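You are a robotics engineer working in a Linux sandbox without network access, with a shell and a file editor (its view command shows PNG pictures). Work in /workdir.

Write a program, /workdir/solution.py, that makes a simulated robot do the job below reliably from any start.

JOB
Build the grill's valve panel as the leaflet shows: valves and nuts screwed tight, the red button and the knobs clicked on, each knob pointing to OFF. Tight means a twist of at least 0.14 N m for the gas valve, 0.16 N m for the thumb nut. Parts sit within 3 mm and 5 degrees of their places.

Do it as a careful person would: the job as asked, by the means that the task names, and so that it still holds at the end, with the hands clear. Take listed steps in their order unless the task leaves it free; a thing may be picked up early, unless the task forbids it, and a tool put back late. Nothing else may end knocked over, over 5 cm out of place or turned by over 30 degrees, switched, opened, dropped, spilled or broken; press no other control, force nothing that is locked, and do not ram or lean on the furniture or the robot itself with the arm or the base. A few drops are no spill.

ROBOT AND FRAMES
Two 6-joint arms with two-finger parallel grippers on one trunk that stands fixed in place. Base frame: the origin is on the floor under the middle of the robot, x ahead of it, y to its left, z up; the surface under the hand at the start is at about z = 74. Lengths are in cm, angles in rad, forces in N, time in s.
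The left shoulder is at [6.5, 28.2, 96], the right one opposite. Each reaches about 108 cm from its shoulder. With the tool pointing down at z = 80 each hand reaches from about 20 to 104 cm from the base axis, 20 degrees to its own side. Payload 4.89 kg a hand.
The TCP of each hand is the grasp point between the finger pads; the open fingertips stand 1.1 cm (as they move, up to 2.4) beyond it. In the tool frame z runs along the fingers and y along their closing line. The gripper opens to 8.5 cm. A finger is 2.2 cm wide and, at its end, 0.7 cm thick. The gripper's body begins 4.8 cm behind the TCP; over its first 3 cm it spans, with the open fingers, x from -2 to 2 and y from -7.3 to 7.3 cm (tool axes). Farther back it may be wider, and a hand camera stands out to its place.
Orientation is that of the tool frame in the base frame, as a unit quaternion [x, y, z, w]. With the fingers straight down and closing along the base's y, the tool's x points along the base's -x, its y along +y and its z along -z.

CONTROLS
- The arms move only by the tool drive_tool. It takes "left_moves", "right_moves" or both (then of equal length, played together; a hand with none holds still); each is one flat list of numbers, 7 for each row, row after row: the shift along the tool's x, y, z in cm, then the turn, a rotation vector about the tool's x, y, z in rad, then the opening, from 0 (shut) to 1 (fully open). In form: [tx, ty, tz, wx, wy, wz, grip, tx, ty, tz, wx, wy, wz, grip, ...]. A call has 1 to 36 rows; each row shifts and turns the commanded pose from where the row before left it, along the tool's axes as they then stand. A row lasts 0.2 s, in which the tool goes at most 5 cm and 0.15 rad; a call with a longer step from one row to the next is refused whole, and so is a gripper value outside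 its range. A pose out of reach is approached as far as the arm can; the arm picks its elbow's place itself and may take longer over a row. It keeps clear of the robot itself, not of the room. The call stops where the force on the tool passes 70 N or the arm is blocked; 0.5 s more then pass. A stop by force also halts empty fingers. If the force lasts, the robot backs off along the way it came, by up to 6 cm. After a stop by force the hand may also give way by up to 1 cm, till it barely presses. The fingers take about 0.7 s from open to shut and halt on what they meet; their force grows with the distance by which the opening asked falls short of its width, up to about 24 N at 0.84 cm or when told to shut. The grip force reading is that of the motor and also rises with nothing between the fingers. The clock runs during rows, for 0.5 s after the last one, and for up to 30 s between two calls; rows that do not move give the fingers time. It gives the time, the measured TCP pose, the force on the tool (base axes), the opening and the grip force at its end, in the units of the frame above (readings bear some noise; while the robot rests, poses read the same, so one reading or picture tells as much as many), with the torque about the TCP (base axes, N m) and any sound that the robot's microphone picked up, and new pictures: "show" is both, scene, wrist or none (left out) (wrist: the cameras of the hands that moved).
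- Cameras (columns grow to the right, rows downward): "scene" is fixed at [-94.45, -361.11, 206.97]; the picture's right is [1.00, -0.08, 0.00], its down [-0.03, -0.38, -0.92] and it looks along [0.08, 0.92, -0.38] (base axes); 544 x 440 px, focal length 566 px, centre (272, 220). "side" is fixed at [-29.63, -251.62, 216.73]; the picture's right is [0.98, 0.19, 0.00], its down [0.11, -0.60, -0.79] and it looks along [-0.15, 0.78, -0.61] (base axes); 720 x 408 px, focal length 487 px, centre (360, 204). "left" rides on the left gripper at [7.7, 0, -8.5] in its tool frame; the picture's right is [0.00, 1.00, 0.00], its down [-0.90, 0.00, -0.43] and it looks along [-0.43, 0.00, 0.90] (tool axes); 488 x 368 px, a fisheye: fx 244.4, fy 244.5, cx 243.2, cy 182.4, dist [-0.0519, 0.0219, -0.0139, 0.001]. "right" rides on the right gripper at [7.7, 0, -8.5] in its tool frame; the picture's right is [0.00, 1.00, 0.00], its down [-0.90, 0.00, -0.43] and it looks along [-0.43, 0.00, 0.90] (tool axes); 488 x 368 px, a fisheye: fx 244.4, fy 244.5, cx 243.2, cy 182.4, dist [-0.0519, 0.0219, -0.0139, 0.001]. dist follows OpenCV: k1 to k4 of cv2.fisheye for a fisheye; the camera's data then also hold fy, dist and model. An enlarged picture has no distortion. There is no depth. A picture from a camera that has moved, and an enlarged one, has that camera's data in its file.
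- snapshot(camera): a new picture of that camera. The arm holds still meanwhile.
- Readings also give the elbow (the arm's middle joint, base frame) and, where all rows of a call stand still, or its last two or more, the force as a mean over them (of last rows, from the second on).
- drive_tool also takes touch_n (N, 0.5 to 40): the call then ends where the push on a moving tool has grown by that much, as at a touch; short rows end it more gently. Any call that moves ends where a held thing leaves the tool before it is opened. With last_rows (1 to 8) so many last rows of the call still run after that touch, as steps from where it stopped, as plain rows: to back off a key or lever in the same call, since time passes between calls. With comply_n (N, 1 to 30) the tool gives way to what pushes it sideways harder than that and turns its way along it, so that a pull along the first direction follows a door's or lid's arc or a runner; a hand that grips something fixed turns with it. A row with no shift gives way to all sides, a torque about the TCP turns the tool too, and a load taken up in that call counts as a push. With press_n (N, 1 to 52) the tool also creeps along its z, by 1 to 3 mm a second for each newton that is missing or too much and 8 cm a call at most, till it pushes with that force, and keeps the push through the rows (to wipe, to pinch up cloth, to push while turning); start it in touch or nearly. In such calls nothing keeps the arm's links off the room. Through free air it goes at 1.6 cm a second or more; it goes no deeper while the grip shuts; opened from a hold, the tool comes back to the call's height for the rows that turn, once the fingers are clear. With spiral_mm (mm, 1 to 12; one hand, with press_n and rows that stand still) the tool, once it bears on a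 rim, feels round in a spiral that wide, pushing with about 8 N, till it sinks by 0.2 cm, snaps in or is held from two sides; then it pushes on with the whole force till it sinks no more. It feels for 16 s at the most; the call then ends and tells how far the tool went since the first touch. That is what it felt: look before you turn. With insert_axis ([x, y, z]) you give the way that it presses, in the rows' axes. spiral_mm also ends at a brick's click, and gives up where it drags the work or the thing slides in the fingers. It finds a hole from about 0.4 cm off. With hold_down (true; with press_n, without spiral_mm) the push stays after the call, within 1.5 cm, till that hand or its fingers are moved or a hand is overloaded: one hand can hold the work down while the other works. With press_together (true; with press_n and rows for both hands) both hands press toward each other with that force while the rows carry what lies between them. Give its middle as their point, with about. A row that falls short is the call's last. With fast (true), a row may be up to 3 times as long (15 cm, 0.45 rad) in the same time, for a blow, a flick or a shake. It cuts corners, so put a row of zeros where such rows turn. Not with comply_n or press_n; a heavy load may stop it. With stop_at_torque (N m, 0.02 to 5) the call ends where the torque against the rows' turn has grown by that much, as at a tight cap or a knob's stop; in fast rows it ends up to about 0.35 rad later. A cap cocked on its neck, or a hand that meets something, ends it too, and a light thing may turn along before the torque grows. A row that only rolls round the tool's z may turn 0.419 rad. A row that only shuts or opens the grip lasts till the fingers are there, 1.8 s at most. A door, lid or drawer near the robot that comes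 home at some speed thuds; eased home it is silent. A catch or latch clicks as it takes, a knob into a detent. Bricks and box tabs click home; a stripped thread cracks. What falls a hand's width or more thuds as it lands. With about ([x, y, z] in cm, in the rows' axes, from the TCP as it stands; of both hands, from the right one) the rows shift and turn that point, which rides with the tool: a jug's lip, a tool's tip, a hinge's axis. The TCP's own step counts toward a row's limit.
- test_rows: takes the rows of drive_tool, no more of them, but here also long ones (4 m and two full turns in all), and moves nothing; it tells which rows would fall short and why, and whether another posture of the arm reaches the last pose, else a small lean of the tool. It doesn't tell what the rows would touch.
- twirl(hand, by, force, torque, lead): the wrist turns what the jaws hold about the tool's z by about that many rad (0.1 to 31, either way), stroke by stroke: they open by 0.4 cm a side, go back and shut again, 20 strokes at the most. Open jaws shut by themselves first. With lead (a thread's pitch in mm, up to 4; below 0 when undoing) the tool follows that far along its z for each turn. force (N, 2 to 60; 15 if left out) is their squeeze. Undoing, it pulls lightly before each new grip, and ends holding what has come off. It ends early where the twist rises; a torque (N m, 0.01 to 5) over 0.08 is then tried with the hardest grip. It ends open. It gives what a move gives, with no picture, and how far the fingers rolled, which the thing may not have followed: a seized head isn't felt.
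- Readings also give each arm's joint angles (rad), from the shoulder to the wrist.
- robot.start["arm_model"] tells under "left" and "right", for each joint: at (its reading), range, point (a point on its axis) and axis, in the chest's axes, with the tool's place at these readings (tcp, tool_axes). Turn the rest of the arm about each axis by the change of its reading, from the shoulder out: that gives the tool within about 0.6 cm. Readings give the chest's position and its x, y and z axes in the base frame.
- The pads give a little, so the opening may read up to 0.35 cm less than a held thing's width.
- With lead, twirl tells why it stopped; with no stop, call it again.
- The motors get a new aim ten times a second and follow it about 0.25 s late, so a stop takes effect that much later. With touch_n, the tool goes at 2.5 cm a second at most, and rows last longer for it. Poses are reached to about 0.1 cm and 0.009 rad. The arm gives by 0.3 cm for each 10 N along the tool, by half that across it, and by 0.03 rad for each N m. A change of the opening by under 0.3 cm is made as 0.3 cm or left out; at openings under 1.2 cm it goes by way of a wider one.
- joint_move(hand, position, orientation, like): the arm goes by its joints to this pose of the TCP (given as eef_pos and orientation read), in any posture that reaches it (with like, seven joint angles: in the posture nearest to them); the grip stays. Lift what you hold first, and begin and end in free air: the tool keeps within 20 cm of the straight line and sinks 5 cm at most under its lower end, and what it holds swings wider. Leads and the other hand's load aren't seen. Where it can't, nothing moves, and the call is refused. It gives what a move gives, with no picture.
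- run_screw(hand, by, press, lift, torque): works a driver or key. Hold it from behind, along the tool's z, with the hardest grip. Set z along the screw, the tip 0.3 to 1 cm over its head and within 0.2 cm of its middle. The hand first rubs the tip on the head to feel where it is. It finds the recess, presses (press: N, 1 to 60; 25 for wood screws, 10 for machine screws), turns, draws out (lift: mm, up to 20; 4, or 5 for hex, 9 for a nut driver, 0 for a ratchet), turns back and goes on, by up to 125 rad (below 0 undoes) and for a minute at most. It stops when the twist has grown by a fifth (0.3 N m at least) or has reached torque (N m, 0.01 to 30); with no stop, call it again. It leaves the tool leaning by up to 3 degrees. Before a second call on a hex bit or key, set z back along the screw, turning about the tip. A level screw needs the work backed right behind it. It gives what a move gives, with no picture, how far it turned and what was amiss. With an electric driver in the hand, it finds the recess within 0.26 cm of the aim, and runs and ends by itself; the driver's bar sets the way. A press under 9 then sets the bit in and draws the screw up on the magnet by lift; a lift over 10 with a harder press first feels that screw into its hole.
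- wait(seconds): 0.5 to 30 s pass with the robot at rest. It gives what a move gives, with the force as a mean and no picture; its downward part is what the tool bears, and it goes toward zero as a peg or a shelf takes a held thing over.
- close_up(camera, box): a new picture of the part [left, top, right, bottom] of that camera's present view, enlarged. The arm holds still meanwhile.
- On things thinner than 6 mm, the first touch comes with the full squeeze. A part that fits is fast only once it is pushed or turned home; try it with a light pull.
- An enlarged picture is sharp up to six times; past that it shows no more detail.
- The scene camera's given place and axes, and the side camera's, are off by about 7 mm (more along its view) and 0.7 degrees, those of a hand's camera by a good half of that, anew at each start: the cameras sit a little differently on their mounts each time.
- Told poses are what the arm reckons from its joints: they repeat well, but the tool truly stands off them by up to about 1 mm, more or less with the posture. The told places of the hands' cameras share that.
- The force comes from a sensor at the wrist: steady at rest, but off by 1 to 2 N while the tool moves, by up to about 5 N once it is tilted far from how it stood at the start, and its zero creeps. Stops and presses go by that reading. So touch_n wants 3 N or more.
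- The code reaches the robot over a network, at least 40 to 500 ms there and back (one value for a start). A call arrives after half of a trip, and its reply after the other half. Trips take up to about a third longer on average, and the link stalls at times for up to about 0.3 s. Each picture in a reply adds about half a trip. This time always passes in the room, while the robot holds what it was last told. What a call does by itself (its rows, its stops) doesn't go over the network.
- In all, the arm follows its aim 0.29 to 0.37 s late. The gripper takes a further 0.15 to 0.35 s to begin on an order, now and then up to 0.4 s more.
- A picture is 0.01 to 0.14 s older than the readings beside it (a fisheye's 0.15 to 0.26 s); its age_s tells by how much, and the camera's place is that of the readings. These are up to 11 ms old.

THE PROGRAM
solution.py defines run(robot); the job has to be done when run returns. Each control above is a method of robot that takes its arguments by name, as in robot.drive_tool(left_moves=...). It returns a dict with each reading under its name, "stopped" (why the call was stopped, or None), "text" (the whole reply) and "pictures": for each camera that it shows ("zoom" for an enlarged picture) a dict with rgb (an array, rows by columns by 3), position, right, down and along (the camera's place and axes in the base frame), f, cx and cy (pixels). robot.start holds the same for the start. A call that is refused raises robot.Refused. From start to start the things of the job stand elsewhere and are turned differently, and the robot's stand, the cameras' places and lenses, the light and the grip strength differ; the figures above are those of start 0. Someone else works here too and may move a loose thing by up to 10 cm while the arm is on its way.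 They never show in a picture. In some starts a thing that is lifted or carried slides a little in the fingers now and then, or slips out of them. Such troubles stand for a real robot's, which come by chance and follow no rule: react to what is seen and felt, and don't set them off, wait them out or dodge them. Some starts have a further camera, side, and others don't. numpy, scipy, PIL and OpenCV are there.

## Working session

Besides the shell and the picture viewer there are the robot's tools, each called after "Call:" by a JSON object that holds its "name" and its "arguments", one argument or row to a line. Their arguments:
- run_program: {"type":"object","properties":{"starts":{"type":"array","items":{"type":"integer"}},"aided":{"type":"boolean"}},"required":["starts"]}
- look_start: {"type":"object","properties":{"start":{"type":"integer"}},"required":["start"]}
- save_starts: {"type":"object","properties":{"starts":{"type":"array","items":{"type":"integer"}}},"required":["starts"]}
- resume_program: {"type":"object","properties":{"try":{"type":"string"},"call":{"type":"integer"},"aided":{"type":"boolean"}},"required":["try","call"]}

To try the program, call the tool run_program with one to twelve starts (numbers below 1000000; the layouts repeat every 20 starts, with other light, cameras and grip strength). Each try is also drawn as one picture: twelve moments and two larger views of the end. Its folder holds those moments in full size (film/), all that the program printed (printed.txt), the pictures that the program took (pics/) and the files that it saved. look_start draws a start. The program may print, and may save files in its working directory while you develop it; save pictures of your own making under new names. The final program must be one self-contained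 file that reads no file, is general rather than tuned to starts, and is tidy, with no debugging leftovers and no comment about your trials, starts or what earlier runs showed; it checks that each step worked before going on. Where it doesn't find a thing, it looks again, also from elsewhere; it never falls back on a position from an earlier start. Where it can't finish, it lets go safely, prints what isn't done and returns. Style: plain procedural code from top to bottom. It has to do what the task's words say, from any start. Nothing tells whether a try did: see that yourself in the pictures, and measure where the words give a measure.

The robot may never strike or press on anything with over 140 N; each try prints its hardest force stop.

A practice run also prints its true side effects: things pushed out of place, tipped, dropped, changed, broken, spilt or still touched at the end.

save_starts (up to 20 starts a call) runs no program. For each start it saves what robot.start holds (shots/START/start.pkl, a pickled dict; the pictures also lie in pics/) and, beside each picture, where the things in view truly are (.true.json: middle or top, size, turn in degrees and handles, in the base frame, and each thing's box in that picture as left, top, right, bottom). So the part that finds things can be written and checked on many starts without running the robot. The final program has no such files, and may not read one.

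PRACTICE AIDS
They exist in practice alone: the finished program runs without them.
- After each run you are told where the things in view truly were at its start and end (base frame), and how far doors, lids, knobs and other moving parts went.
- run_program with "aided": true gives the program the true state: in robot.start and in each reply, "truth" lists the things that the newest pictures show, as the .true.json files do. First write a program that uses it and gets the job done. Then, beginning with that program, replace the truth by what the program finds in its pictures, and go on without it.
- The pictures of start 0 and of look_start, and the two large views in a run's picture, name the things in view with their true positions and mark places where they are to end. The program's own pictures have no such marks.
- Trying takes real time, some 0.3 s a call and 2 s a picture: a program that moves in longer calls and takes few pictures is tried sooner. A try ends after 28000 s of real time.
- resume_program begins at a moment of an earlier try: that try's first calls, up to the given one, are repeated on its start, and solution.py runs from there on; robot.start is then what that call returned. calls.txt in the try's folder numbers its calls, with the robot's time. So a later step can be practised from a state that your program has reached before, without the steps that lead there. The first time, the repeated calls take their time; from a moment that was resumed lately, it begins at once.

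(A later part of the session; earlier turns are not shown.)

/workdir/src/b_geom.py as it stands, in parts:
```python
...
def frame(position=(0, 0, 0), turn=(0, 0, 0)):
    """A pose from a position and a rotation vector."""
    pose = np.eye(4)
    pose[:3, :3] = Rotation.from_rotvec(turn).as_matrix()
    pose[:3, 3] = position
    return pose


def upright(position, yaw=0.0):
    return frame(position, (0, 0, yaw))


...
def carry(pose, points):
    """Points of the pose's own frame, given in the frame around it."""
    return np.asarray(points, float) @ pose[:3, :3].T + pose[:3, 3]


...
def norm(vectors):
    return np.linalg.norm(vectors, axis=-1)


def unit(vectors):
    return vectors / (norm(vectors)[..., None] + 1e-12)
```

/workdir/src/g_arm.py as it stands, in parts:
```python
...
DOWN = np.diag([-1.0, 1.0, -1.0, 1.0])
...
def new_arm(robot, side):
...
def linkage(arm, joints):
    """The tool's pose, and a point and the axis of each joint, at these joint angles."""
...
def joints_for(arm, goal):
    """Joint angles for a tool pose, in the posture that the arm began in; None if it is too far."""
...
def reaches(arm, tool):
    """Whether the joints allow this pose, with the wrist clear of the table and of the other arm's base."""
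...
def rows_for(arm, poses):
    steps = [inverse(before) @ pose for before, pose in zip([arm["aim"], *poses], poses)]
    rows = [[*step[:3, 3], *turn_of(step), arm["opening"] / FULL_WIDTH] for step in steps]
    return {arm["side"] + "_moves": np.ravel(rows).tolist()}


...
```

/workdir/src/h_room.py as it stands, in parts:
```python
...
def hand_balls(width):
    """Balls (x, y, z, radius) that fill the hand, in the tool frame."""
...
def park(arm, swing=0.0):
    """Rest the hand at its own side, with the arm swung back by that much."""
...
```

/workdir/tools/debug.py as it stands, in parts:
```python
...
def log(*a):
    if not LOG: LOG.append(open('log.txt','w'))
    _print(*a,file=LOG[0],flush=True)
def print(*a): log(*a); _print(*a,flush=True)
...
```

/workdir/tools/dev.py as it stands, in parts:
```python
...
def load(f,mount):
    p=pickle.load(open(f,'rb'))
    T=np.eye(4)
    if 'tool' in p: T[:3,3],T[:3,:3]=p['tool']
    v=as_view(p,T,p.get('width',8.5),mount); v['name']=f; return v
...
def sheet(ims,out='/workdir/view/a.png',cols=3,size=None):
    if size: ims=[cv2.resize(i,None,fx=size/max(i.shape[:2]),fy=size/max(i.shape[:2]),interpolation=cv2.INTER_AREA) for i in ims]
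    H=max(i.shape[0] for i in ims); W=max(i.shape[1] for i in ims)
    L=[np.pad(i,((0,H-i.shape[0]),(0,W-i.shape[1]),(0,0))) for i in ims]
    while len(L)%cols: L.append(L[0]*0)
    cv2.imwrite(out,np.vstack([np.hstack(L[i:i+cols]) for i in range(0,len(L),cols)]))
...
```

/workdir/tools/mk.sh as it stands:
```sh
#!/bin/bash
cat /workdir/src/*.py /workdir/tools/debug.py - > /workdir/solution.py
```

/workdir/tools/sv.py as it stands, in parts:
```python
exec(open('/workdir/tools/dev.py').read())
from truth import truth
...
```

View /workdir/runs/017_start6/film.png

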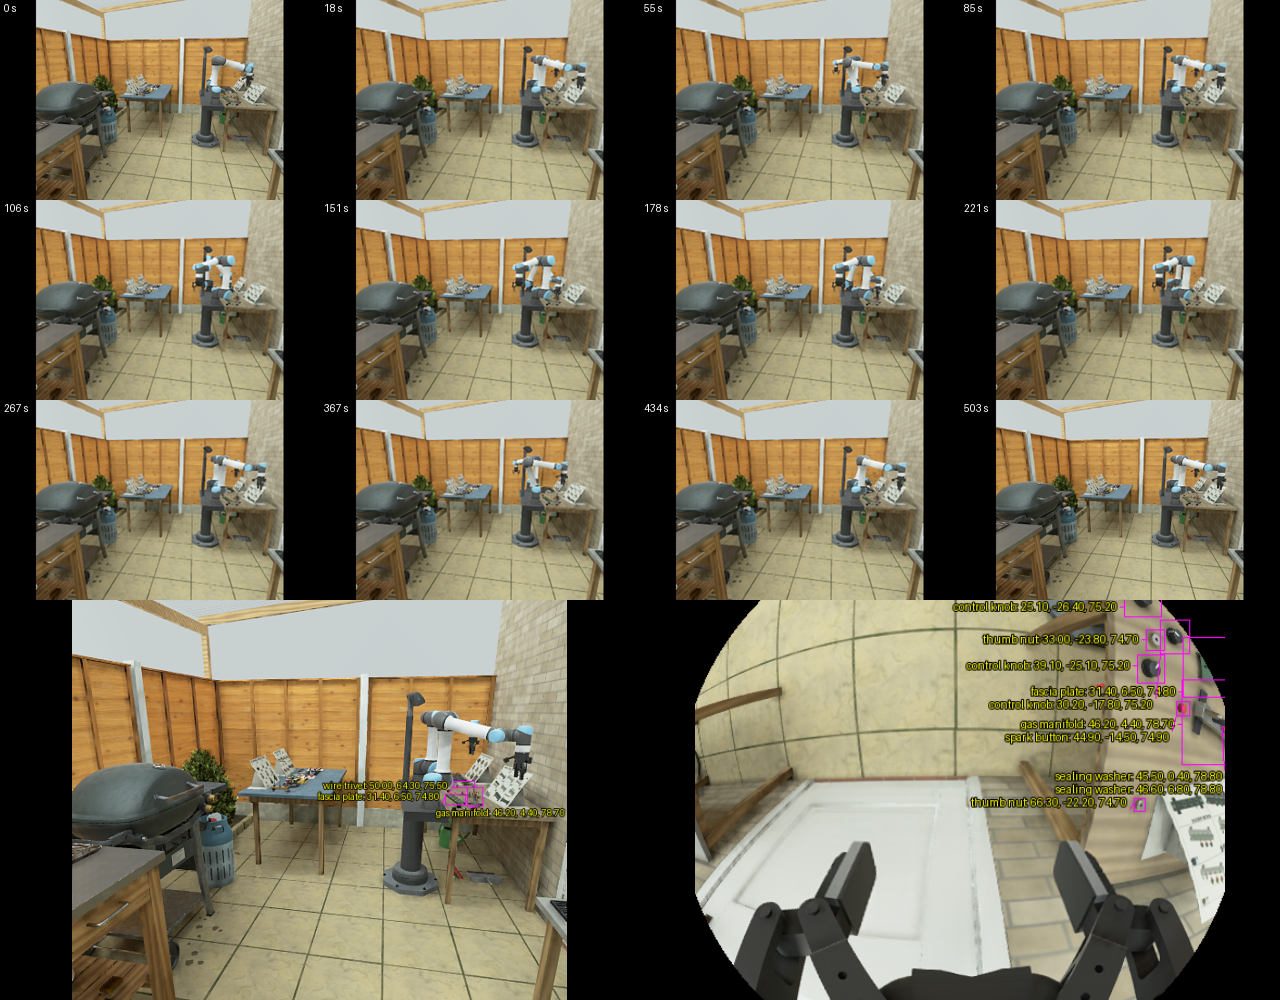

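```bash
cd /workdir && tools/mk.sh <<'E'

def run(robot):
    arms = [new_arm(robot, side) for side in ("left", "right")]
    rng=np.random.default_rng(int(robot.start['left_eef_pos'][0]*100)); out=[]
    arm,other=arms if robot.start['left_eef_pos'][0]<60 else arms[::-1]
    park(other,1.75); park(arm)
    log('other',other['joints'])
    n=0
    while n<700:
        pos=(rng.uniform(18,55),rng.uniform(-45,62)*arm['outward'],rng.choice([76.5,77,79,83,88,92,106]))
        lean=rng.choice([0,0,0,-0.57,0.3,0.57,1.0])
        T=upright(pos,rng.uniform(-np.pi,np.pi))@frame(turn=(0,lean,0))@DOWN
        j=joints_for(arm,T)
        if j is None: continue
        low,high=np.transpose(arm['model']['range'])
        if np.any(j<low-1e-3) or np.any(j>high+1e-3): continue
        if not (j[3]>2.55 or j[0]>0.85 or rng.random()<0.08): continue
        n+=1
        poses=[linkage(arm,arm['joints']+s*(j-arm['joints']))[0] for s in np.linspace(0,1,7)[1:-1]]+[T]
        try: r=robot.test_rows(**rows_for(arm,poses))
        except robot.Refused as e: log('refused',e); continue
        out.append((arm['side'],T,lean,j,r['text']))
        if n<6: print(r['text'])
    pickle.dump((out,robot.start['arm_model'],other['joints']),open('reach.pkl','wb'))
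E
```

```text
(no output)
```

Call:
{"name": "run_program", "arguments": {
  "starts": [0,1]
}}

```text
start 0: the program ran to its end; ended at 380 s after 702 calls; force stops 0; side effects: none; picture: runs/018_start0/film.png
truly, at the start (base frame, cm): gas manifold middle [52.8, -5.6, 78.7], turned 99.0 degrees; sealing washer middle [48.2, 15.2, 76.2], turned -82.0 degrees; sealing washer middle [54.0, 16.0, 76.2], turned -82.0 degrees; sealing washer middle [59.7, 16.7, 76.2], turned -82.0 degrees; fascia plate middle [39.2, -5.2, 74.8], turned -87.0 degrees; gas valve middle [49.5, 25.0, 75.3], turned 99.0 degrees; gas valve middle [45.6, 32.5, 75.3], turned 3.0 degrees; gas valve middle [37.4, 20.7, 75.3], turned 151.0 degrees; thumb nut middle [62.5, -25.5, 74.7], turned 86.0 degrees; thumb nut middle [31.8, -6.3, 74.7], turned -76.0 degrees; control knob middle [57.3, -28.1, 75.2], turned -22.0 degrees; control knob middle [49.8, -27.2, 75.2], turned -180.0 degrees; control knob middle [39.4, -27.0, 75.2], turned 1.0 degrees; spark button middle [70.3, -37.0, 74.9], turned -9.0 degrees; leaflet middle [79.2, -5.2, 87.3], turned -85.0 degrees; peg board middle [54.0, 16.0, 75.3], turned -82.0 degrees
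truly, at the end (base frame, cm): gas manifold middle [52.8, -5.6, 78.7], turned 99.0 degrees; sealing washer middle [48.2, 15.2, 76.2], turned -82.0 degrees; sealing washer middle [54.0, 16.0, 76.2], turned -82.0 degrees; sealing washer middle [59.7, 16.7, 76.2], turned -82.0 degrees; fascia plate middle [39.2, -5.2, 74.8], turned -87.0 degrees; gas valve middle [49.5, 25.0, 75.3], turned 99.0 degrees; gas valve middle [45.6, 32.5, 75.3], turned 3.0 degrees; gas valve middle [37.4, 20.7, 75.3], turned 151.0 degrees; thumb nut middle [62.5, -25.5, 74.7], turned 86.0 degrees; thumb nut middle [31.8, -6.3, 74.7], turned -76.0 degrees; control knob middle [57.3, -28.1, 75.2], turned -22.0 degrees; control knob middle [49.8, -27.2, 75.2], turned -180.0 degrees; control knob middle [39.4, -27.0, 75.2], turned 1.0 degrees; spark button middle [70.3, -37.0, 74.9], turned -9.0 degrees; wire trivet middle [60.0, 54.3, 75.5], turned -90.0 degrees; blueberry dish middle [41.0, 54.8, 76.6], turned -90.0 degrees
left hand would fall short: row 6 (row 6: the arm would meet the other arm; short by 2.0 cm and 0.035 rad; no clear posture reaches the last pose from here; it does with the tool turned by [-0.244, -0.07, 0.0] rad about the base axes)
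every row is in reach
every row is in reach
every row is in reach
every row is in reach

start 1: the program ran to its end; ended at 87 s after 702 calls; force stops 0; side effects: none; picture: runs/018_start1/film.png
truly, at the start (base frame, cm): gas manifold middle [55.4, -1.7, 78.7], turned 98.0 degrees; sealing washer middle [51.5, 21.5, 76.2], turned -102.0 degrees; sealing washer middle [57.2, 20.3, 76.2], turned -102.0 degrees; sealing washer middle [62.9, 19.1, 76.2], turned -102.0 degrees; fascia plate middle [37.1, 13.0, 74.8], turned -93.0 degrees; gas valve middle [49.2, 39.6, 75.3], turned 32.0 degrees; gas valve middle [37.5, 34.7, 75.3], turned 11.0 degrees; gas valve middle [58.2, 40.1, 75.3], turned -16.0 degrees; thumb nut middle [35.9, -19.7, 74.7], turned 111.0 degrees; thumb nut middle [41.4, -27.5, 74.7], turned 60.0 degrees; control knob middle [64.4, -20.8, 75.2], turned 159.0 degrees; control knob middle [56.6, -31.1, 75.2], turned 87.0 degrees; control knob middle [75.4, -23.0, 75.2], turned -176.0 degrees; spark button middle [39.3, -14.0, 74.9], turned -40.0 degrees; leaflet middle [80.1, 10.5, 87.3], turned -89.0 degrees; peg board middle [57.2, 20.3, 75.3], turned -102.0 degrees
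truly, at the end (base frame, cm): gas manifold middle [55.4, -1.7, 78.7], turned 98.0 degrees; sealing washer middle [51.5, 21.5, 76.2], turned -102.0 degrees; sealing washer middle [57.2, 20.3, 76.2], turned -102.0 degrees; sealing washer middle [62.9, 19.1, 76.2], turned -102.0 degrees; fascia plate middle [37.1, 13.0, 74.8], turned -93.0 degrees; gas valve middle [49.2, 39.6, 75.3], turned 32.0 degrees; gas valve middle [37.5, 34.7, 75.3], turned 11.0 degrees; gas valve middle [58.2, 40.1, 75.3], turned -16.0 degrees; thumb nut middle [35.9, -19.7, 74.7], turned 111.0 degrees; thumb nut middle [41.4, -27.5, 74.7], turned 60.0 degrees; control knob middle [64.4, -20.8, 75.2], turned 159.0 degrees; control knob middle [56.6, -31.1, 75.2], turned 87.0 degrees; control knob middle [75.4, -23.0, 75.2], turned -176.0 degrees; spark button middle [39.3, -14.0, 74.9], turned -40.0 degrees
every row is in reach
right hand would fall short: row 6 (row 6: the arm would meet the other arm; short by 1.7 cm and 0.035 rad; no clear posture reaches the last pose from here; it does with the tool turned by [0.209, -0.052, 0.14] rad about the base axes)
right hand would fall short: row 6 (row 6: the arm would meet the robot's body; short by 1.6 cm and 0.035 rad; no clear posture reaches the last pose from here; it does with the tool turned by [-0.384, 0.227, 0.279] rad about the base axes)
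every row is in reach
every row is in reach
```

```bash
cd /workdir && cat > /tmp/t.py <<'E'
exec(open('/workdir/tools/dev.py').read())
import re,collections
class R: pass
D=[]
for s in(0,1):
    out,model,oj=pickle.load(open('/workdir/runs/018_start%d/reach.pkl'%s,'rb'))
    r=R(); r.start=pickle.load(open('/workdir/shots/%d/start.pkl'%s,'rb'))
    arm=new_arm(r,out[0][0]); print(arm['side'],oj)
    for side,T,lean,j,text in out:
        why='ok' if 'every row' in text else re.search(r'\(row \d: ([^;]*)',text)[1]
        last='ok' if 'every row' in text or not re.search(r'6 \(row',text) else why
        _,p,a=linkage(arm,j); m=np.array([1,arm['outward'],1])
        D.append(dict(side=side,T=T,lean=lean,j=j,why=last,p=p*m,ok=reaches(arm,T),pos=T[:3,3]*m,cam=carry(T,(8.2,0,-9.8))*m,text=text))
print(collections.Counter((d['side'],d['why'],bool(d['ok'])) for d in D))
pickle.dump(D,open('/tmp/D.pkl','wb'))
import PIL.Image, PIL.ImageDraw
def plot(ax,fx,fy,xr,yr,name,sel):
    im=np.full((420,520,3),255,np.uint8)
    for d in D:
        if not sel(d): continue
        c={'ok':(0,170,0),"the arm would meet the robot's body":(0,0,255),'the arm would meet the other arm':(255,0,0)}.get(d['why'],(0,0,0))
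        cv2.circle(im,(int((fx(d)-xr[0])/(xr[1]-xr[0])*500)+10,410-int((fy(d)-yr[0])/(yr[1]-yr[0])*400)),2,c,-1)
    cv2.putText(im,'%s x%s y%s'%(name,xr,yr),(5,12),0,0.45,(0,0,0)); ax.append(im)
ax=[]
plot(ax,lambda d:d['j'][0],lambda d:d['j'][3],(-1.5,2),(0,3),'j0 j3',lambda d:1)
plot(ax,lambda d:d['j'][0],lambda d:d['j'][1],(0.5,2),(0,1.6),'j0 j1',lambda d:d['j'][0]>0.5 and d['j'][3]<2.5)
plot(ax,lambda d:norm(d['p'][4,:2]-(6,42)),lambda d:d['p'][4,2],(5,25),(85,135),'wrist1 r z',lambda d:d['j'][3]>2.5)
plot(ax,lambda d:d['j'][3],lambda d:d['j'][1],(2.5,2.9),(-1,1),'j3 j1',lambda d:d['j'][3]>2.5)
plot(ax,lambda d:d['p'][5,0],lambda d:d['p'][5,1],(-10,60),(-60,10),'wrist2 xy',lambda d:d['j'][3]<2.5)
plot(ax,lambda d:d['p'][4,0],lambda d:d['p'][4,1],(-10,60),(-60,10),'wrist1 xy',lambda d:d['j'][3]<2.5)
sheet(ax)
E
python3 /tmp/t.py
```

```text
left [-2.37  -0.005  0.     1.787  1.78   1.573 -0.616]
right [-2.37  -0.002  0.     1.787  1.784  1.566 -0.621]
Counter({('left', 'ok', True): 517, ('right', 'ok', True): 511, ('right', 'ok', False): 82, ('left', "the arm would meet the robot's body", True): 65, ('left', 'ok', False): 64, ('right', "the arm would meet the robot's body", True): 57, ('left', "the arm would meet the robot's body", False): 31, ('right', "the arm would meet the robot's body", False): 31, ('left', 'the arm would meet the other arm', False): 23, ('right', 'the arm would meet the other arm', False): 18, ('right', 'the arm would meet the other arm', True): 1})
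```

View /workdir/view/a.png

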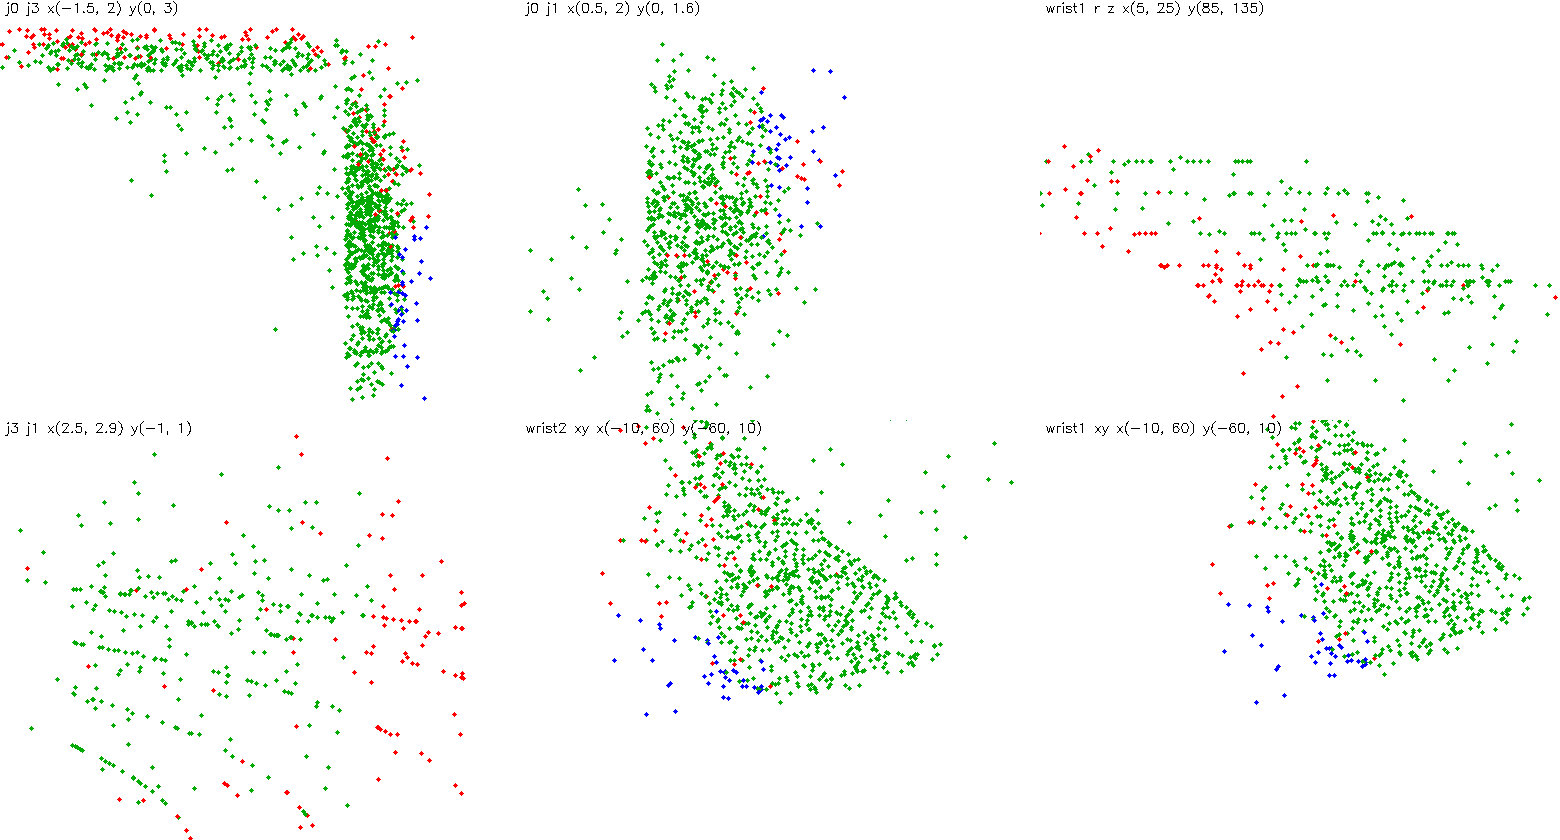

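```bash
cd /workdir && cat > /tmp/t2.py <<'E'
exec(open('/workdir/tools/dev.py').read())
D=pickle.load(open('/tmp/D.pkl','rb'))
B=hand_balls(8.5)
for d in D:
    c=carry(d['T'],B[:,:3]); d['lo']=min((c[:,0]-B[:,3]).min(),(d['p'][4:,0]-6).min()); k=(c[:,0]-B[:,3]).argmin(); d['lz']=c[k,2]; d['ly']=c[k,1]*(1 if d['side']=='left' else -1); d['hx']=(c[:,0]-B[:,3]).min()
def plot(ax,fx,fy,xr,yr,name,sel):
    im=np.full((420,520,3),255,np.uint8)
    for d in D:
        if not sel(d): continue
        c={'ok':(0,170,0),"the arm would meet the robot's body":(0,0,255),'the arm would meet the other arm':(255,0,0)}.get(d['why'],(0,0,0))
        cv2.circle(im,(int((fx(d)-xr[0])/(xr[1]-xr[0])*500)+10,410-int((fy(d)-yr[0])/(yr[1]-yr[0])*400)),2,c,-1)
    cv2.putText(im,'%s x%s y%s'%(name,xr,yr),(5,12),0,0.45,(0,0,0)); ax.append(im)
ax=[]
s=lambda d:d['j'][3]<2.72
plot(ax,lambda d:d['hx'],lambda d:d['lz'],(0,40),(70,130),'hand min x, z',s)
plot(ax,lambda d:d['hx'],lambda d:d['ly'],(0,40),(-50,60),'hand min x, y',lambda d:s(d) and d['pos'][2]<85)
plot(ax,lambda d:d['pos'][0],lambda d:d['pos'][1],(15,55),(-50,60),'tcp',lambda d:s(d) and d['lean']==0 and d['pos'][2]<85)
sheet(ax)
n=0
for d in D:
    if s(d) and 'body' in d['why'] and (d['hx']>19): print(d['side'][0],d['pos'].round(1),d['lean'],d['j'].round(2),'%.1f %.1f'%(d['hx'],d['lz']),d['ok'],d['text'].split('short by')[1][:8])
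print(np.sort([d['j'][3] for d in D if 'body' in d['why'] and d['hx']>19])[:30])
E
python3 /tmp/t2.py
```

```text
l [36.3 51.5 76.5] 1.0 [-0.18  1.18  0.    2.7   4.57  2.36 -2.44] 22.7 89.6 False  4.4 cm 
r [28.4 39.5 88. ] 1.0 [-1.17 -0.18  0.    2.56  1.43  1.23  0.23] 20.7 89.6 True  1.1 cm 
r [24.3 34.1 83. ] 0.57 [-0.58 -0.3   0.    2.66  1.81  1.43  0.22] 19.4 86.6 True  0.5 cm 
[2.563 2.662 2.699 2.721 2.729 2.787 2.789 2.794 2.795 2.796 2.798 2.799 2.806 2.807 2.808 2.811 2.813 2.814 2.814 2.822 2.824 2.829 2.83  2.832
 2.835 2.843 2.856 2.861 2.861 2.862]
```

View /workdir/view/a.png

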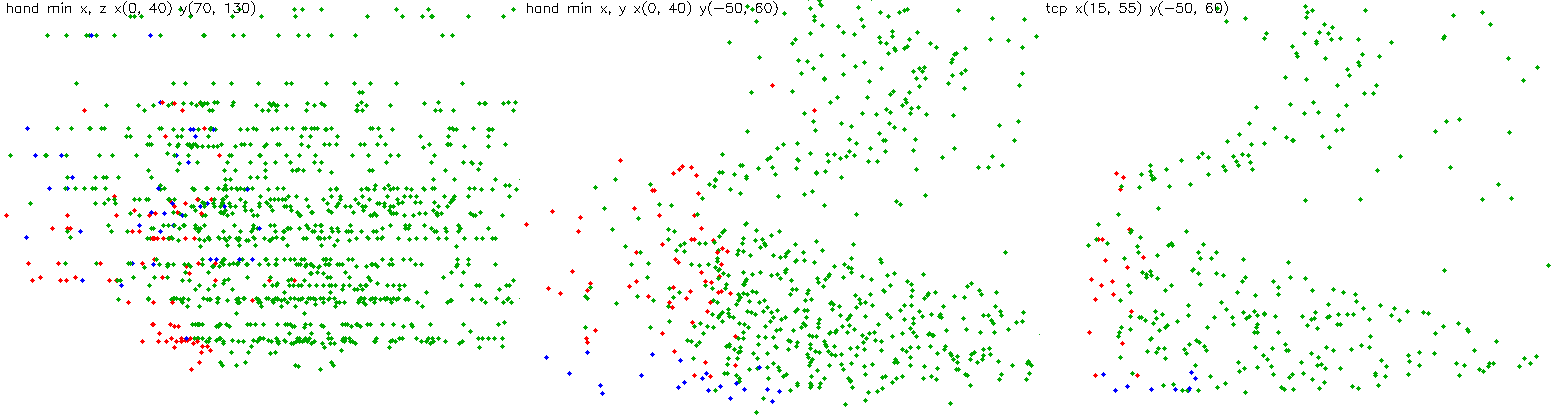

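```bash
cd /workdir && cat > /tmp/t2.py <<'E'
exec(open('/workdir/tools/dev.py').read())
D=pickle.load(open('/tmp/D.pkl','rb'))
B=hand_balls(8.5)
for d in D:
    c=carry(d['T'],B[:,:3])*(1,1 if d['side']=='left' else -1,1); d['c']=c
    d['own']=(norm(c[:,:2]-(6,42))-B[:,3]).min()
for X,Z,E in((16,83,2.72),(17,83,2.72),(17,86,2.72),(17.5,86,2.7),(17,90,2.72)):
    bad=[];lost=0;tot=0
    for d in D:
        c=d['c']; ok=d['ok'] and d['j'][3]<E and not np.any((c[:,0]-B[:,3]<X)&(c[:,2]-B[:,3]<Z))
        if ok and d['why']!='ok': bad.append(d)
        if d['ok'] and d['why']=='ok': tot+=1; lost+=not ok
    print(X,Z,E,len(bad),lost,tot)
    if (X,Z)==(17,86):
      for d in bad: print(d['side'][0],d['pos'].round(1),d['lean'],d['j'].round(2),d['p'][4:].round(0).ravel(),'%.1f'%d['own'],d['why'][18:],d['text'].split('short by')[1][:8])
print([ (round(d['own'],1),d['why'][:2]) for d in sorted(D,key=lambda d:d['own']) if d['j'][3]<2.72 and d['pos'][1]>20][:14])
E
python3 /tmp/t2.py
```

```text
16 83 2.72 24 85 1028
17 83 2.72 24 99 1028
17 86 2.72 24 123 1028
l [24.4 42.6 92. ] 0.57 [-1.42 -0.84  0.    2.59  1.21  1.38  0.31] [  8.  49. 118.  20.  47. 118.  23.  50. 104.] 10.5  the robot's body  1.2 cm 
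l [25.7 35.9 92. ] 0.3 [-1.13 -1.46  0.    2.64  1.14  1.27  1.4 ] [  4.  36. 116.  16.  31. 116.  22.  38. 106.] 8.0  the robot's body  1.8 cm 
l [22.2 52.8 88. ] 0.3 [-1.63 -0.82  0.    2.68  1.6   1.43  0.47] [  6.  49. 114.  19.  49. 114.  20.  56. 102.] 11.9  the robot's body  2.4 cm 
l [20.3 35.9 88. ] 1.0 [-1.07 -0.28  0.    2.62  1.35  1.48  0.06] [ 14.  56. 109.  26.  50. 109.  25.  47.  96.] 8.4  the robot's body  4.2 cm 
l [20.2 34.5 88. ] 0.57 [-0.89 -0.77  0.    2.67  1.34  1.47  0.16] [ 11.  47. 114.  21.  39. 114.  24.  41. 100.] 8.6  the robot's body  6.5 cm 
l [21.2 37.3 92. ] 0.0 [-0.7  -1.23  0.    2.65  1.42  1.57  1.78] [  5.  41. 116.  14.  31. 116.  21.  37. 106.] 9.9  the robot's body  4.5 cm 
l [19.4 27.2 92. ] 0.0 [ 0.1  -0.93  0.    2.63  1.71  1.57 -1.28] [ 11.  41. 116.   9.  28. 116.  19.  27. 106.] 11.0  the robot's body  2.6 cm 
r [18.8 35.1 92. ] 0.3 [-0.04 -0.85  0.    2.61  1.59  1.82 -0.97] [ 13.  42. 117.  13.  29. 117.  21.  32. 106.] 7.8  the robot's body  3.2 cm 
r [20.3 46.1 88. ] 0.3 [-1.   -0.76  0.    2.67  1.65  1.72 -0.51] [ 11.  48. 114.  21.  41. 114.  24.  48. 102.] 7.7  the robot's body  0.8 cm 
r [23.9 38.3 92. ] 0.0 [-0.62 -1.04  0.    2.64  1.6   1.57 -1.53] [  8.  43. 116.  16.  33. 116.  24.  38. 106.] 10.4  the robot's body  4.8 cm 
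r [28.4 39.5 88. ] 1.0 [-1.17 -0.18  0.    2.56  1.43  1.23  0.23] [ 14.  60. 109.  26.  55. 109.  28.  51.  96.] 14.7  the robot's body  1.1 cm 
r [21.1 35.1 92. ] 0.0 [-0.51 -1.18  0.    2.65  1.47  1.57  1.81] [  6.  41. 116.  12.  30. 116.  21.  35. 106.] 10.6  the robot's body  0.9 cm 
r [19.  30.7 92. ] 0.0 [-0.18 -1.12  0.    2.65  1.52  1.57 -1.89] [  7.  41. 116.   9.  29. 116.  19.  31. 106.] 10.7  the robot's body  7.1 cm 
r [19.  45.9 92. ] 0.3 [-1.04 -1.5   0.    2.71  1.46  1.74 -2.54] [  4.  37. 113.  15.  30. 113.  19.  42. 106.] 5.8  the robot's body  2.5 cm 
r [21.4 43.5 92. ] 0.0 [-1.14 -1.27  0.    2.64  1.37  1.57  0.79] [  6.  40. 116.  17.  34. 116.  21.  43. 106.] 8.0  the robot's body  3.5 cm 
r [30.8 47.2 88. ] 0.57 [-1.37 -0.65  0.    2.69  1.64  1.15  0.77] [  9.  51. 112.  21.  48. 112.  26.  53. 100.] 16.9  the robot's body  2.0 cm 
r [24.3 34.1 83. ] 0.57 [-0.58 -0.3   0.    2.66  1.81  1.43  0.22] [ 19.  50. 109.  26.  39. 109.  29.  40.  95.] 13.6  the robot's body  0.5 cm 
r [18.2 56.3 92. ] 0.0 [-1.66 -1.    0.    2.64  1.64  1.57  1.96] [  6.  45. 116.  19.  46. 116.  18.  56. 106.] 12.8  the robot's body  3.5 cm 
r [19.1 54.  92. ] 0.0 [-1.6  -1.08  0.    2.65  1.56  1.57  2.82] [  7.  44. 116.  19.  44. 116.  19.  54. 106.] 11.8  the robot's body  1.0 cm 
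r [ 26.3 -39.5  83. ] 0.0 [1.17 0.99 0.   0.89 1.88 1.57 1.64] [ 34. -25. 107.  22. -30. 107.  26. -40.  97.] 76.5  the other arm  0.9 cm 
r [19.8 51.1 92. ] 0.0 [-1.53 -1.18  0.    2.65  1.47  1.57 -2.8 ] [  7.  42. 116.  19.  41. 116.  20.  51. 106.] 9.1  the robot's body  2.5 cm 
r [24.2 41.1 92. ] 0.0 [-0.78 -1.05  0.    2.64  1.59  1.57 -1.42] [  8.  43. 116.  17.  34. 116.  24.  41. 106.] 9.5  the robot's body  6.3 cm 
r [18.1 51.  92. ] 0.3 [-2.41 -1.4   0.    2.58  0.89  1.51  0.19] [ 11.  39. 118.  19.  48. 118.  14.  53. 106.] 7.4  the robot's body  4.2 cm 
r [19.1 53.  92. ] 0.0 [-1.6  -1.13  0.    2.65  1.51  1.57  1.62] [  7.  43. 116.  19.  43. 116.  19.  53. 106.] 11.1  the robot's body  5.7 cm 
17.5 86 2.7 23 153 1028
17 90 2.72 20 152 1028
[(np.float64(5.8), 'th'), (np.float64(7.4), 'th'), (np.float64(7.7), 'th'), (np.float64(7.8), 'th'), (np.float64(8.0), 'th'), (np.float64(8.0), 'th'), (np.float64(8.4), 'th'), (np.float64(8.6), 'th'), (np.float64(9.1), 'th'), (np.float64(9.5), 'th'), (np.float64(9.6), 'ok'), (np.float64(9.8), 'ok'), (np.float64(9.9), 'th'), (np.float64(10.4), 'th')]
```

```bash
cd /workdir && cat > /tmp/t2.py <<'E'
exec(open('/workdir/tools/dev.py').read())
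D=pickle.load(open('/tmp/D.pkl','rb'))
B=hand_balls(8.5)
for d in D:
    c=carry(d['T'],B[:,:3])*(1,1 if d['side']=='left' else -1,1); d['c']=c; p=d['p']
    ax=unit((p[1]-p[0])*(1,1,0)); ax=np.array([-np.sin(-d['j'][0]),np.cos(-d['j'][0]),0])
    top=p[3]-ax*(ax@(p[3]-p[1]))
    seg=np.linspace(p[1],top,12)
    d['up']=(norm(c[:,None]-seg).min(1)-B[:,3]).min(); d['w2']=norm(p[5]-seg).min(); d['w3']=norm(p[6]-seg).min()
    d['bar']=np.any((c[:,0]-B[:,3]<16.5)&(c[:,2]-B[:,3]<84))
S=[d for d in D if d['ok'] and not d['bar'] and 'other' not in d['why']]
for k in('up','w2'):
  print(k,' '.join('%.1f%s'%(d[k],'' if d['why']=='ok' else '!') for d in sorted(S,key=lambda d:d[k])[:110]))
print(' '.join('%.2f%s'%(d['j'][3],'' if d['why']=='ok' else '!') for d in sorted(S,key=lambda d:-d['j'][3]) if d['up']>9.5 and d['j'][3]>2.68))
print([(d['pos'].round(1),d['j'].round(2),round(d['up'],1)) for d in S if d['why']!='ok' and d['up']>8.5 and d['j'][3]<2.75])
E
python3 /tmp/t2.py
```

```text
up -2.0! -1.8! 0.7! 1.0! 1.1! 1.7! 2.0! 2.0! 2.2! 2.6! 2.7! 3.1! 3.2! 3.5! 3.6! 3.7! 3.8! 3.9! 4.2! 4.2! 4.3! 4.3! 4.7! 4.7! 4.9! 5.1! 5.1! 5.4! 5.5! 5.5! 5.7! 6.0! 6.1! 6.1! 6.3! 6.3! 6.4! 6.7! 6.9! 7.0! 7.2! 7.3! 7.3! 7.4! 7.4! 7.4! 7.5! 7.9! 8.1 8.2 8.6 8.6 9.1 9.2! 9.3 9.4 9.7 9.9! 10.0! 10.1 10.3 10.3 10.3 10.5 10.8 10.9 10.9 11.0 11.0! 11.2 11.2 11.5 11.6 11.6 11.6 11.6 11.8! 12.1 12.2 12.3 12.4 12.6! 12.7 12.8 13.2 13.2 13.2 13.2! 13.2! 13.5! 13.5 13.5 13.6 13.6 13.7 13.8 14.0 14.1 14.2 14.2 14.3 14.3! 14.3 14.4 14.4 14.4 14.6 14.6 14.7 14.7
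w2 12.4! 12.5! 12.6! 12.6! 12.7! 12.7! 12.7! 12.7! 12.7! 12.8! 12.9! 12.9! 13.0! 13.0! 13.1! 13.2! 13.2! 13.3! 13.3! 13.3! 13.3! 13.3! 13.3! 13.4! 13.4! 13.5! 13.6! 13.6 13.7! 13.7! 13.8 13.8! 13.9 13.9 14.0 14.0 14.4! 14.4! 14.4 14.5 14.6 14.6 14.7 14.7 14.7 14.7 14.8 14.9 14.9 15.0 15.0 15.0! 15.0! 15.0! 15.0! 15.1! 15.1! 15.1! 15.2 15.2 15.2 15.2 15.3! 15.3 15.3 15.4! 15.4 15.4 15.4 15.5! 15.5 15.5 15.6 15.6 15.6! 15.6 15.6 15.6! 15.7! 15.7 15.7 15.7! 15.7 15.8! 15.8 15.8 15.9! 15.9 15.9 15.9 16.0 16.0 16.0 16.0 16.0! 16.0 16.0! 16.0 16.1 16.2 16.2 16.2 16.3! 16.3 16.3 16.3 16.3 16.3 16.4 16.5
2.82! 2.82! 2.82! 2.81! 2.81! 2.81! 2.81! 2.81! 2.81! 2.81! 2.81! 2.80! 2.80! 2.80! 2.80! 2.80! 2.80! 2.80! 2.80! 2.80! 2.79! 2.79! 2.79 2.79! 2.79 2.78 2.78 2.78 2.78 2.77! 2.77 2.77 2.76 2.76 2.76 2.76 2.76 2.76 2.75 2.75 2.75 2.75 2.75 2.75 2.74 2.74 2.74 2.74 2.74 2.74 2.74 2.74 2.73 2.73 2.73 2.73 2.73 2.73 2.73 2.73 2.73 2.73 2.72 2.72 2.72 2.72 2.72 2.72 2.72 2.72 2.72 2.72 2.72 2.71 2.71 2.71 2.71 2.71 2.71 2.71 2.71 2.71 2.71 2.71 2.70 2.70 2.70 2.70 2.70 2.70 2.70 2.70 2.70 2.70 2.70 2.69 2.69 2.69 2.69 2.69 2.69 2.68 2.68 2.68 2.68
[]
```

```bash
cd /workdir && grep -n "Trying" runs/017_start8/log.txt | head -3; awk '/== mount/{n++} n>=1' runs/017_start8/log.txt | sed -n 1,200p | grep -B24 -m1 "Trying" | cut -c1-260; grep -h ">> gap washer" -B2 runs/017_start1[1-4]/log.txt | grep -v "^--" | cut -c1-150 | grep -B1 gap | grep -v "^--"
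```

```text
132:Trying again: the washer does not sit in its place.
159:Trying again: no washer is to be seen.
187:Trying again: no washer is to be seen.
== state 02_74 call 74
== mount washer 4.0 22:17:46
   #75 t 170.6 l [51.25 24.91 84.69] y0.0 t0.3 F [-0.4  0.   0.3] T [ 0.03 -0.06  0.01] w 5.28
   fit washer p031 0.80 [51.51 25.15 75.98] y0.2 t0.0 moved [0.17 0.21 0.05] [0.  0.  0.2]
   #77 t 172.0 l [51.46 25.1  84.71] y0.0 t0.3 F [-0.4 -0.1  0.4] T [ 0.02 -0.08  0.02] w 3.69
   #78 t 173.5 l [51.48 25.18 81.19] y0.5 t0.3 F [-0.7  0.   1.3] T [ 0.01 -0.1   0.03] w 3.69
   #79 t 175.6 l [51.5  25.16 78.22] y0.5 t0.2 F [-0.3  0.2  0.9] T [-0.03 -0.05  0.  ] w 3.69
   #80 t 177.4 l [51.49 25.15 78.22] y0.0 t0.2 F [-0.6  0.   0.8] T [ 0.02 -0.09  0.02] w 2.28
   #81 t 178.9 l [51.46 25.16 81.21] y0.0 t0.2 F [-0.3 -0.3 -0.1] T [ 0.06 -0.03 -0.01] w 2.28
   #82 t 182.4 l [57.    3.51 84.06] y-18.9 t0.2 F [-0.3  0.1  0.7] T [ 0.   -0.04  0.02] w 2.28
   fit washer p032 0.77 [57.11  3.32 81.74] y-19.0 t2.7 moved [ 0.09 -0.18 -0.09] [ 0.9  2.5 -0.3]
   fit washer p032 0.71 [57.19  3.3  81.63] y-18.9 t0.1 moved [ 0.08 -0.02 -0.1 ] [-0.  -0.  -0.2]
>> hold washer left [ 0.24 -0.13 -2.43] y0.0 t0.2 slid [-0.23 -0.14  0.19]
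   fit assembly p032 0.72 [56.71 -0.01 74.1 ] y101.1 t0.0 moved [0.09 0.03 0.02] [0. 0. 0.]
   fit stud p032 0.78 [55.93  3.91 74.1 ] y101.1 t0.0 moved [-0.01  0.    0.  ] [0. 0. 0.]
   #84 t 183.9 l [55.73  4.1  82.79] y-18.9 t0.2 F [-0.2  0.1  0.7] T [-0.01 -0.04  0.  ] w 2.28
   #85 t 186.5 l [55.82  4.09 81.85] y-18.9 t0.2 F [-0.2 -1.   0.4] T [ 0.07 -0.11  0.01] w 2.28 stopped in row 10 (left hand): TOUCH; 
   #86 t 204.6 l [56.    4.43 80.93] y-20.1 t0.1 F [ 1.5 -1.5  8.3] T [-0.05 -0.11 -0.04] w 2.28 the left tool went since the first touch: [0.19, 0.32, -0.02]
>> gap washer -0.13
   #87 t 206.7 l [56.    4.42 80.93] y-20.1 t0.1 F [-0.8 -0.1  0.4] T [-0.01 -0.12  0.01] w 3.4
   #88 t 208.3 l [55.92  4.54 84.56] y-20.1 t0.1 F [-0.5  0.4 -0.2] T [-0.06 -0.07  0.  ] w 3.4
   #89 t 209.6 l [56.01  4.4  84.87] y-20.1 t0.1 F [-0.6  0.1  0.2] T [-0.03 -0.1  -0.02] w 3.4
   fit washer p033 0.77 [56.06  4.24 78.55] y-20.3 t0.7 moved [-0.13  0.02  0.05] [-0.1 -0.8 -0.2]
>> seat washer [ 0.3  -0.18 -0.08] y-121.4 t0.7
Trying again: the washer does not sit in its place.
   #55 t 129.2 l [62.59 13.61 80.94] y51.1 t0.3 F [ 0.4 -0.1  0.5] T [-0.01  0.04  0.  ] w 2.29 stopped in row 15 (left hand): TOUCH; 
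>> gap washer 0.09
   #70 t 172.2 l [61.58  7.72 81.  ] y-9.8 t0.4 F [-6.  -4.6  7.2] T [-0.22  0.13 -0.05] w 2.29 the left tool went since the first touch: [0.09, 0.36,
>> gap washer 0.07
   #85 t 199.3 l [60.66  1.22 80.97] y21.0 t0.3 F [0.1 0.6 0. ] T [-0.07  0.02  0.  ] w 2.29 stopped in row 15 (left hand): TOUCH; 
>> gap washer 0.17
   #55 t 150.9 l [62.92 18.87 80.92] y-58.8 t3.1 F [ 0.6 -0.1  0. ] T [ 0.03 -0.04  0.03] w 2.29 stopped in row 17 (left hand): TOUCH; 
>> gap washer 0.09
   #69 t 181.0 l [62.74 12.32 81.36] y0.7 t3.1 F [ 0.3 -0.5 -0.6] T [ 0.08 -0.06  0.01] w 2.29 stopped in row 13 (left hand): TOUCH; 
>> gap washer 0.42
   #83 t 212.2 l [62.77  6.02 80.96] y-29.4 t3.1 F [-0.1 -0.6  1.1] T [ 0.09 -0.02  0.02] w 2.29 stopped in row 18 (left hand): TOUCH; 
>> gap washer 0.04
   #57 t 142.3 l [57.95  6.93 80.96] y29.4 t0.5 F [0.2 0.3 0.1] T [-0.04  0.04  0.  ] w 2.24 stopped in row 16 (left hand): TOUCH; 
>> gap washer 0.10
   #72 t 184.4 l [58.02  0.94 80.97] y-1.7 t1.0 F [-3.5 -8.1  9.3] T [-0.17  0.1  -0.03] w 2.24 the left tool went since the first touch: [0.03, 0.26,
>> gap washer 0.04
   #88 t 211.6 l [57.97 -5.62 80.92] y29.4 t0.3 F [ 0.9 -0.1  0.9] T [0.03 0.13 0.01] w 2.24 stopped in row 17 (left hand): TOUCH; 
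>> gap washer 0.04
   #55 t 138.5 l [56.75 -2.   80.89] y-54.6 t2.9 F [-0.1 -0.3  0.5] T [0.02 0.   0.  ] w 2.28 stopped in row 16 (left hand): TOUCH; 
>> gap washer 0.06
   #73 t 181.8 r [57.44 -8.48 80.99] y4.9 t3.2 F [ 0.4 -0.2  0.6] T [-0.13  0.05 -0.01] w 2.28 stopped in row 15 (right hand): TOUCH; 
>> gap washer 0.15
   #89 t 216.8 r [ 58.06 -14.77  81.01] y-25.2 t0.1 F [ 0.3 -0.4  0.2] T [ 0.01  0.02 -0.02] w 2.2 the right tool went since the first touch: [0.03, -
>> gap washer 0.22
```

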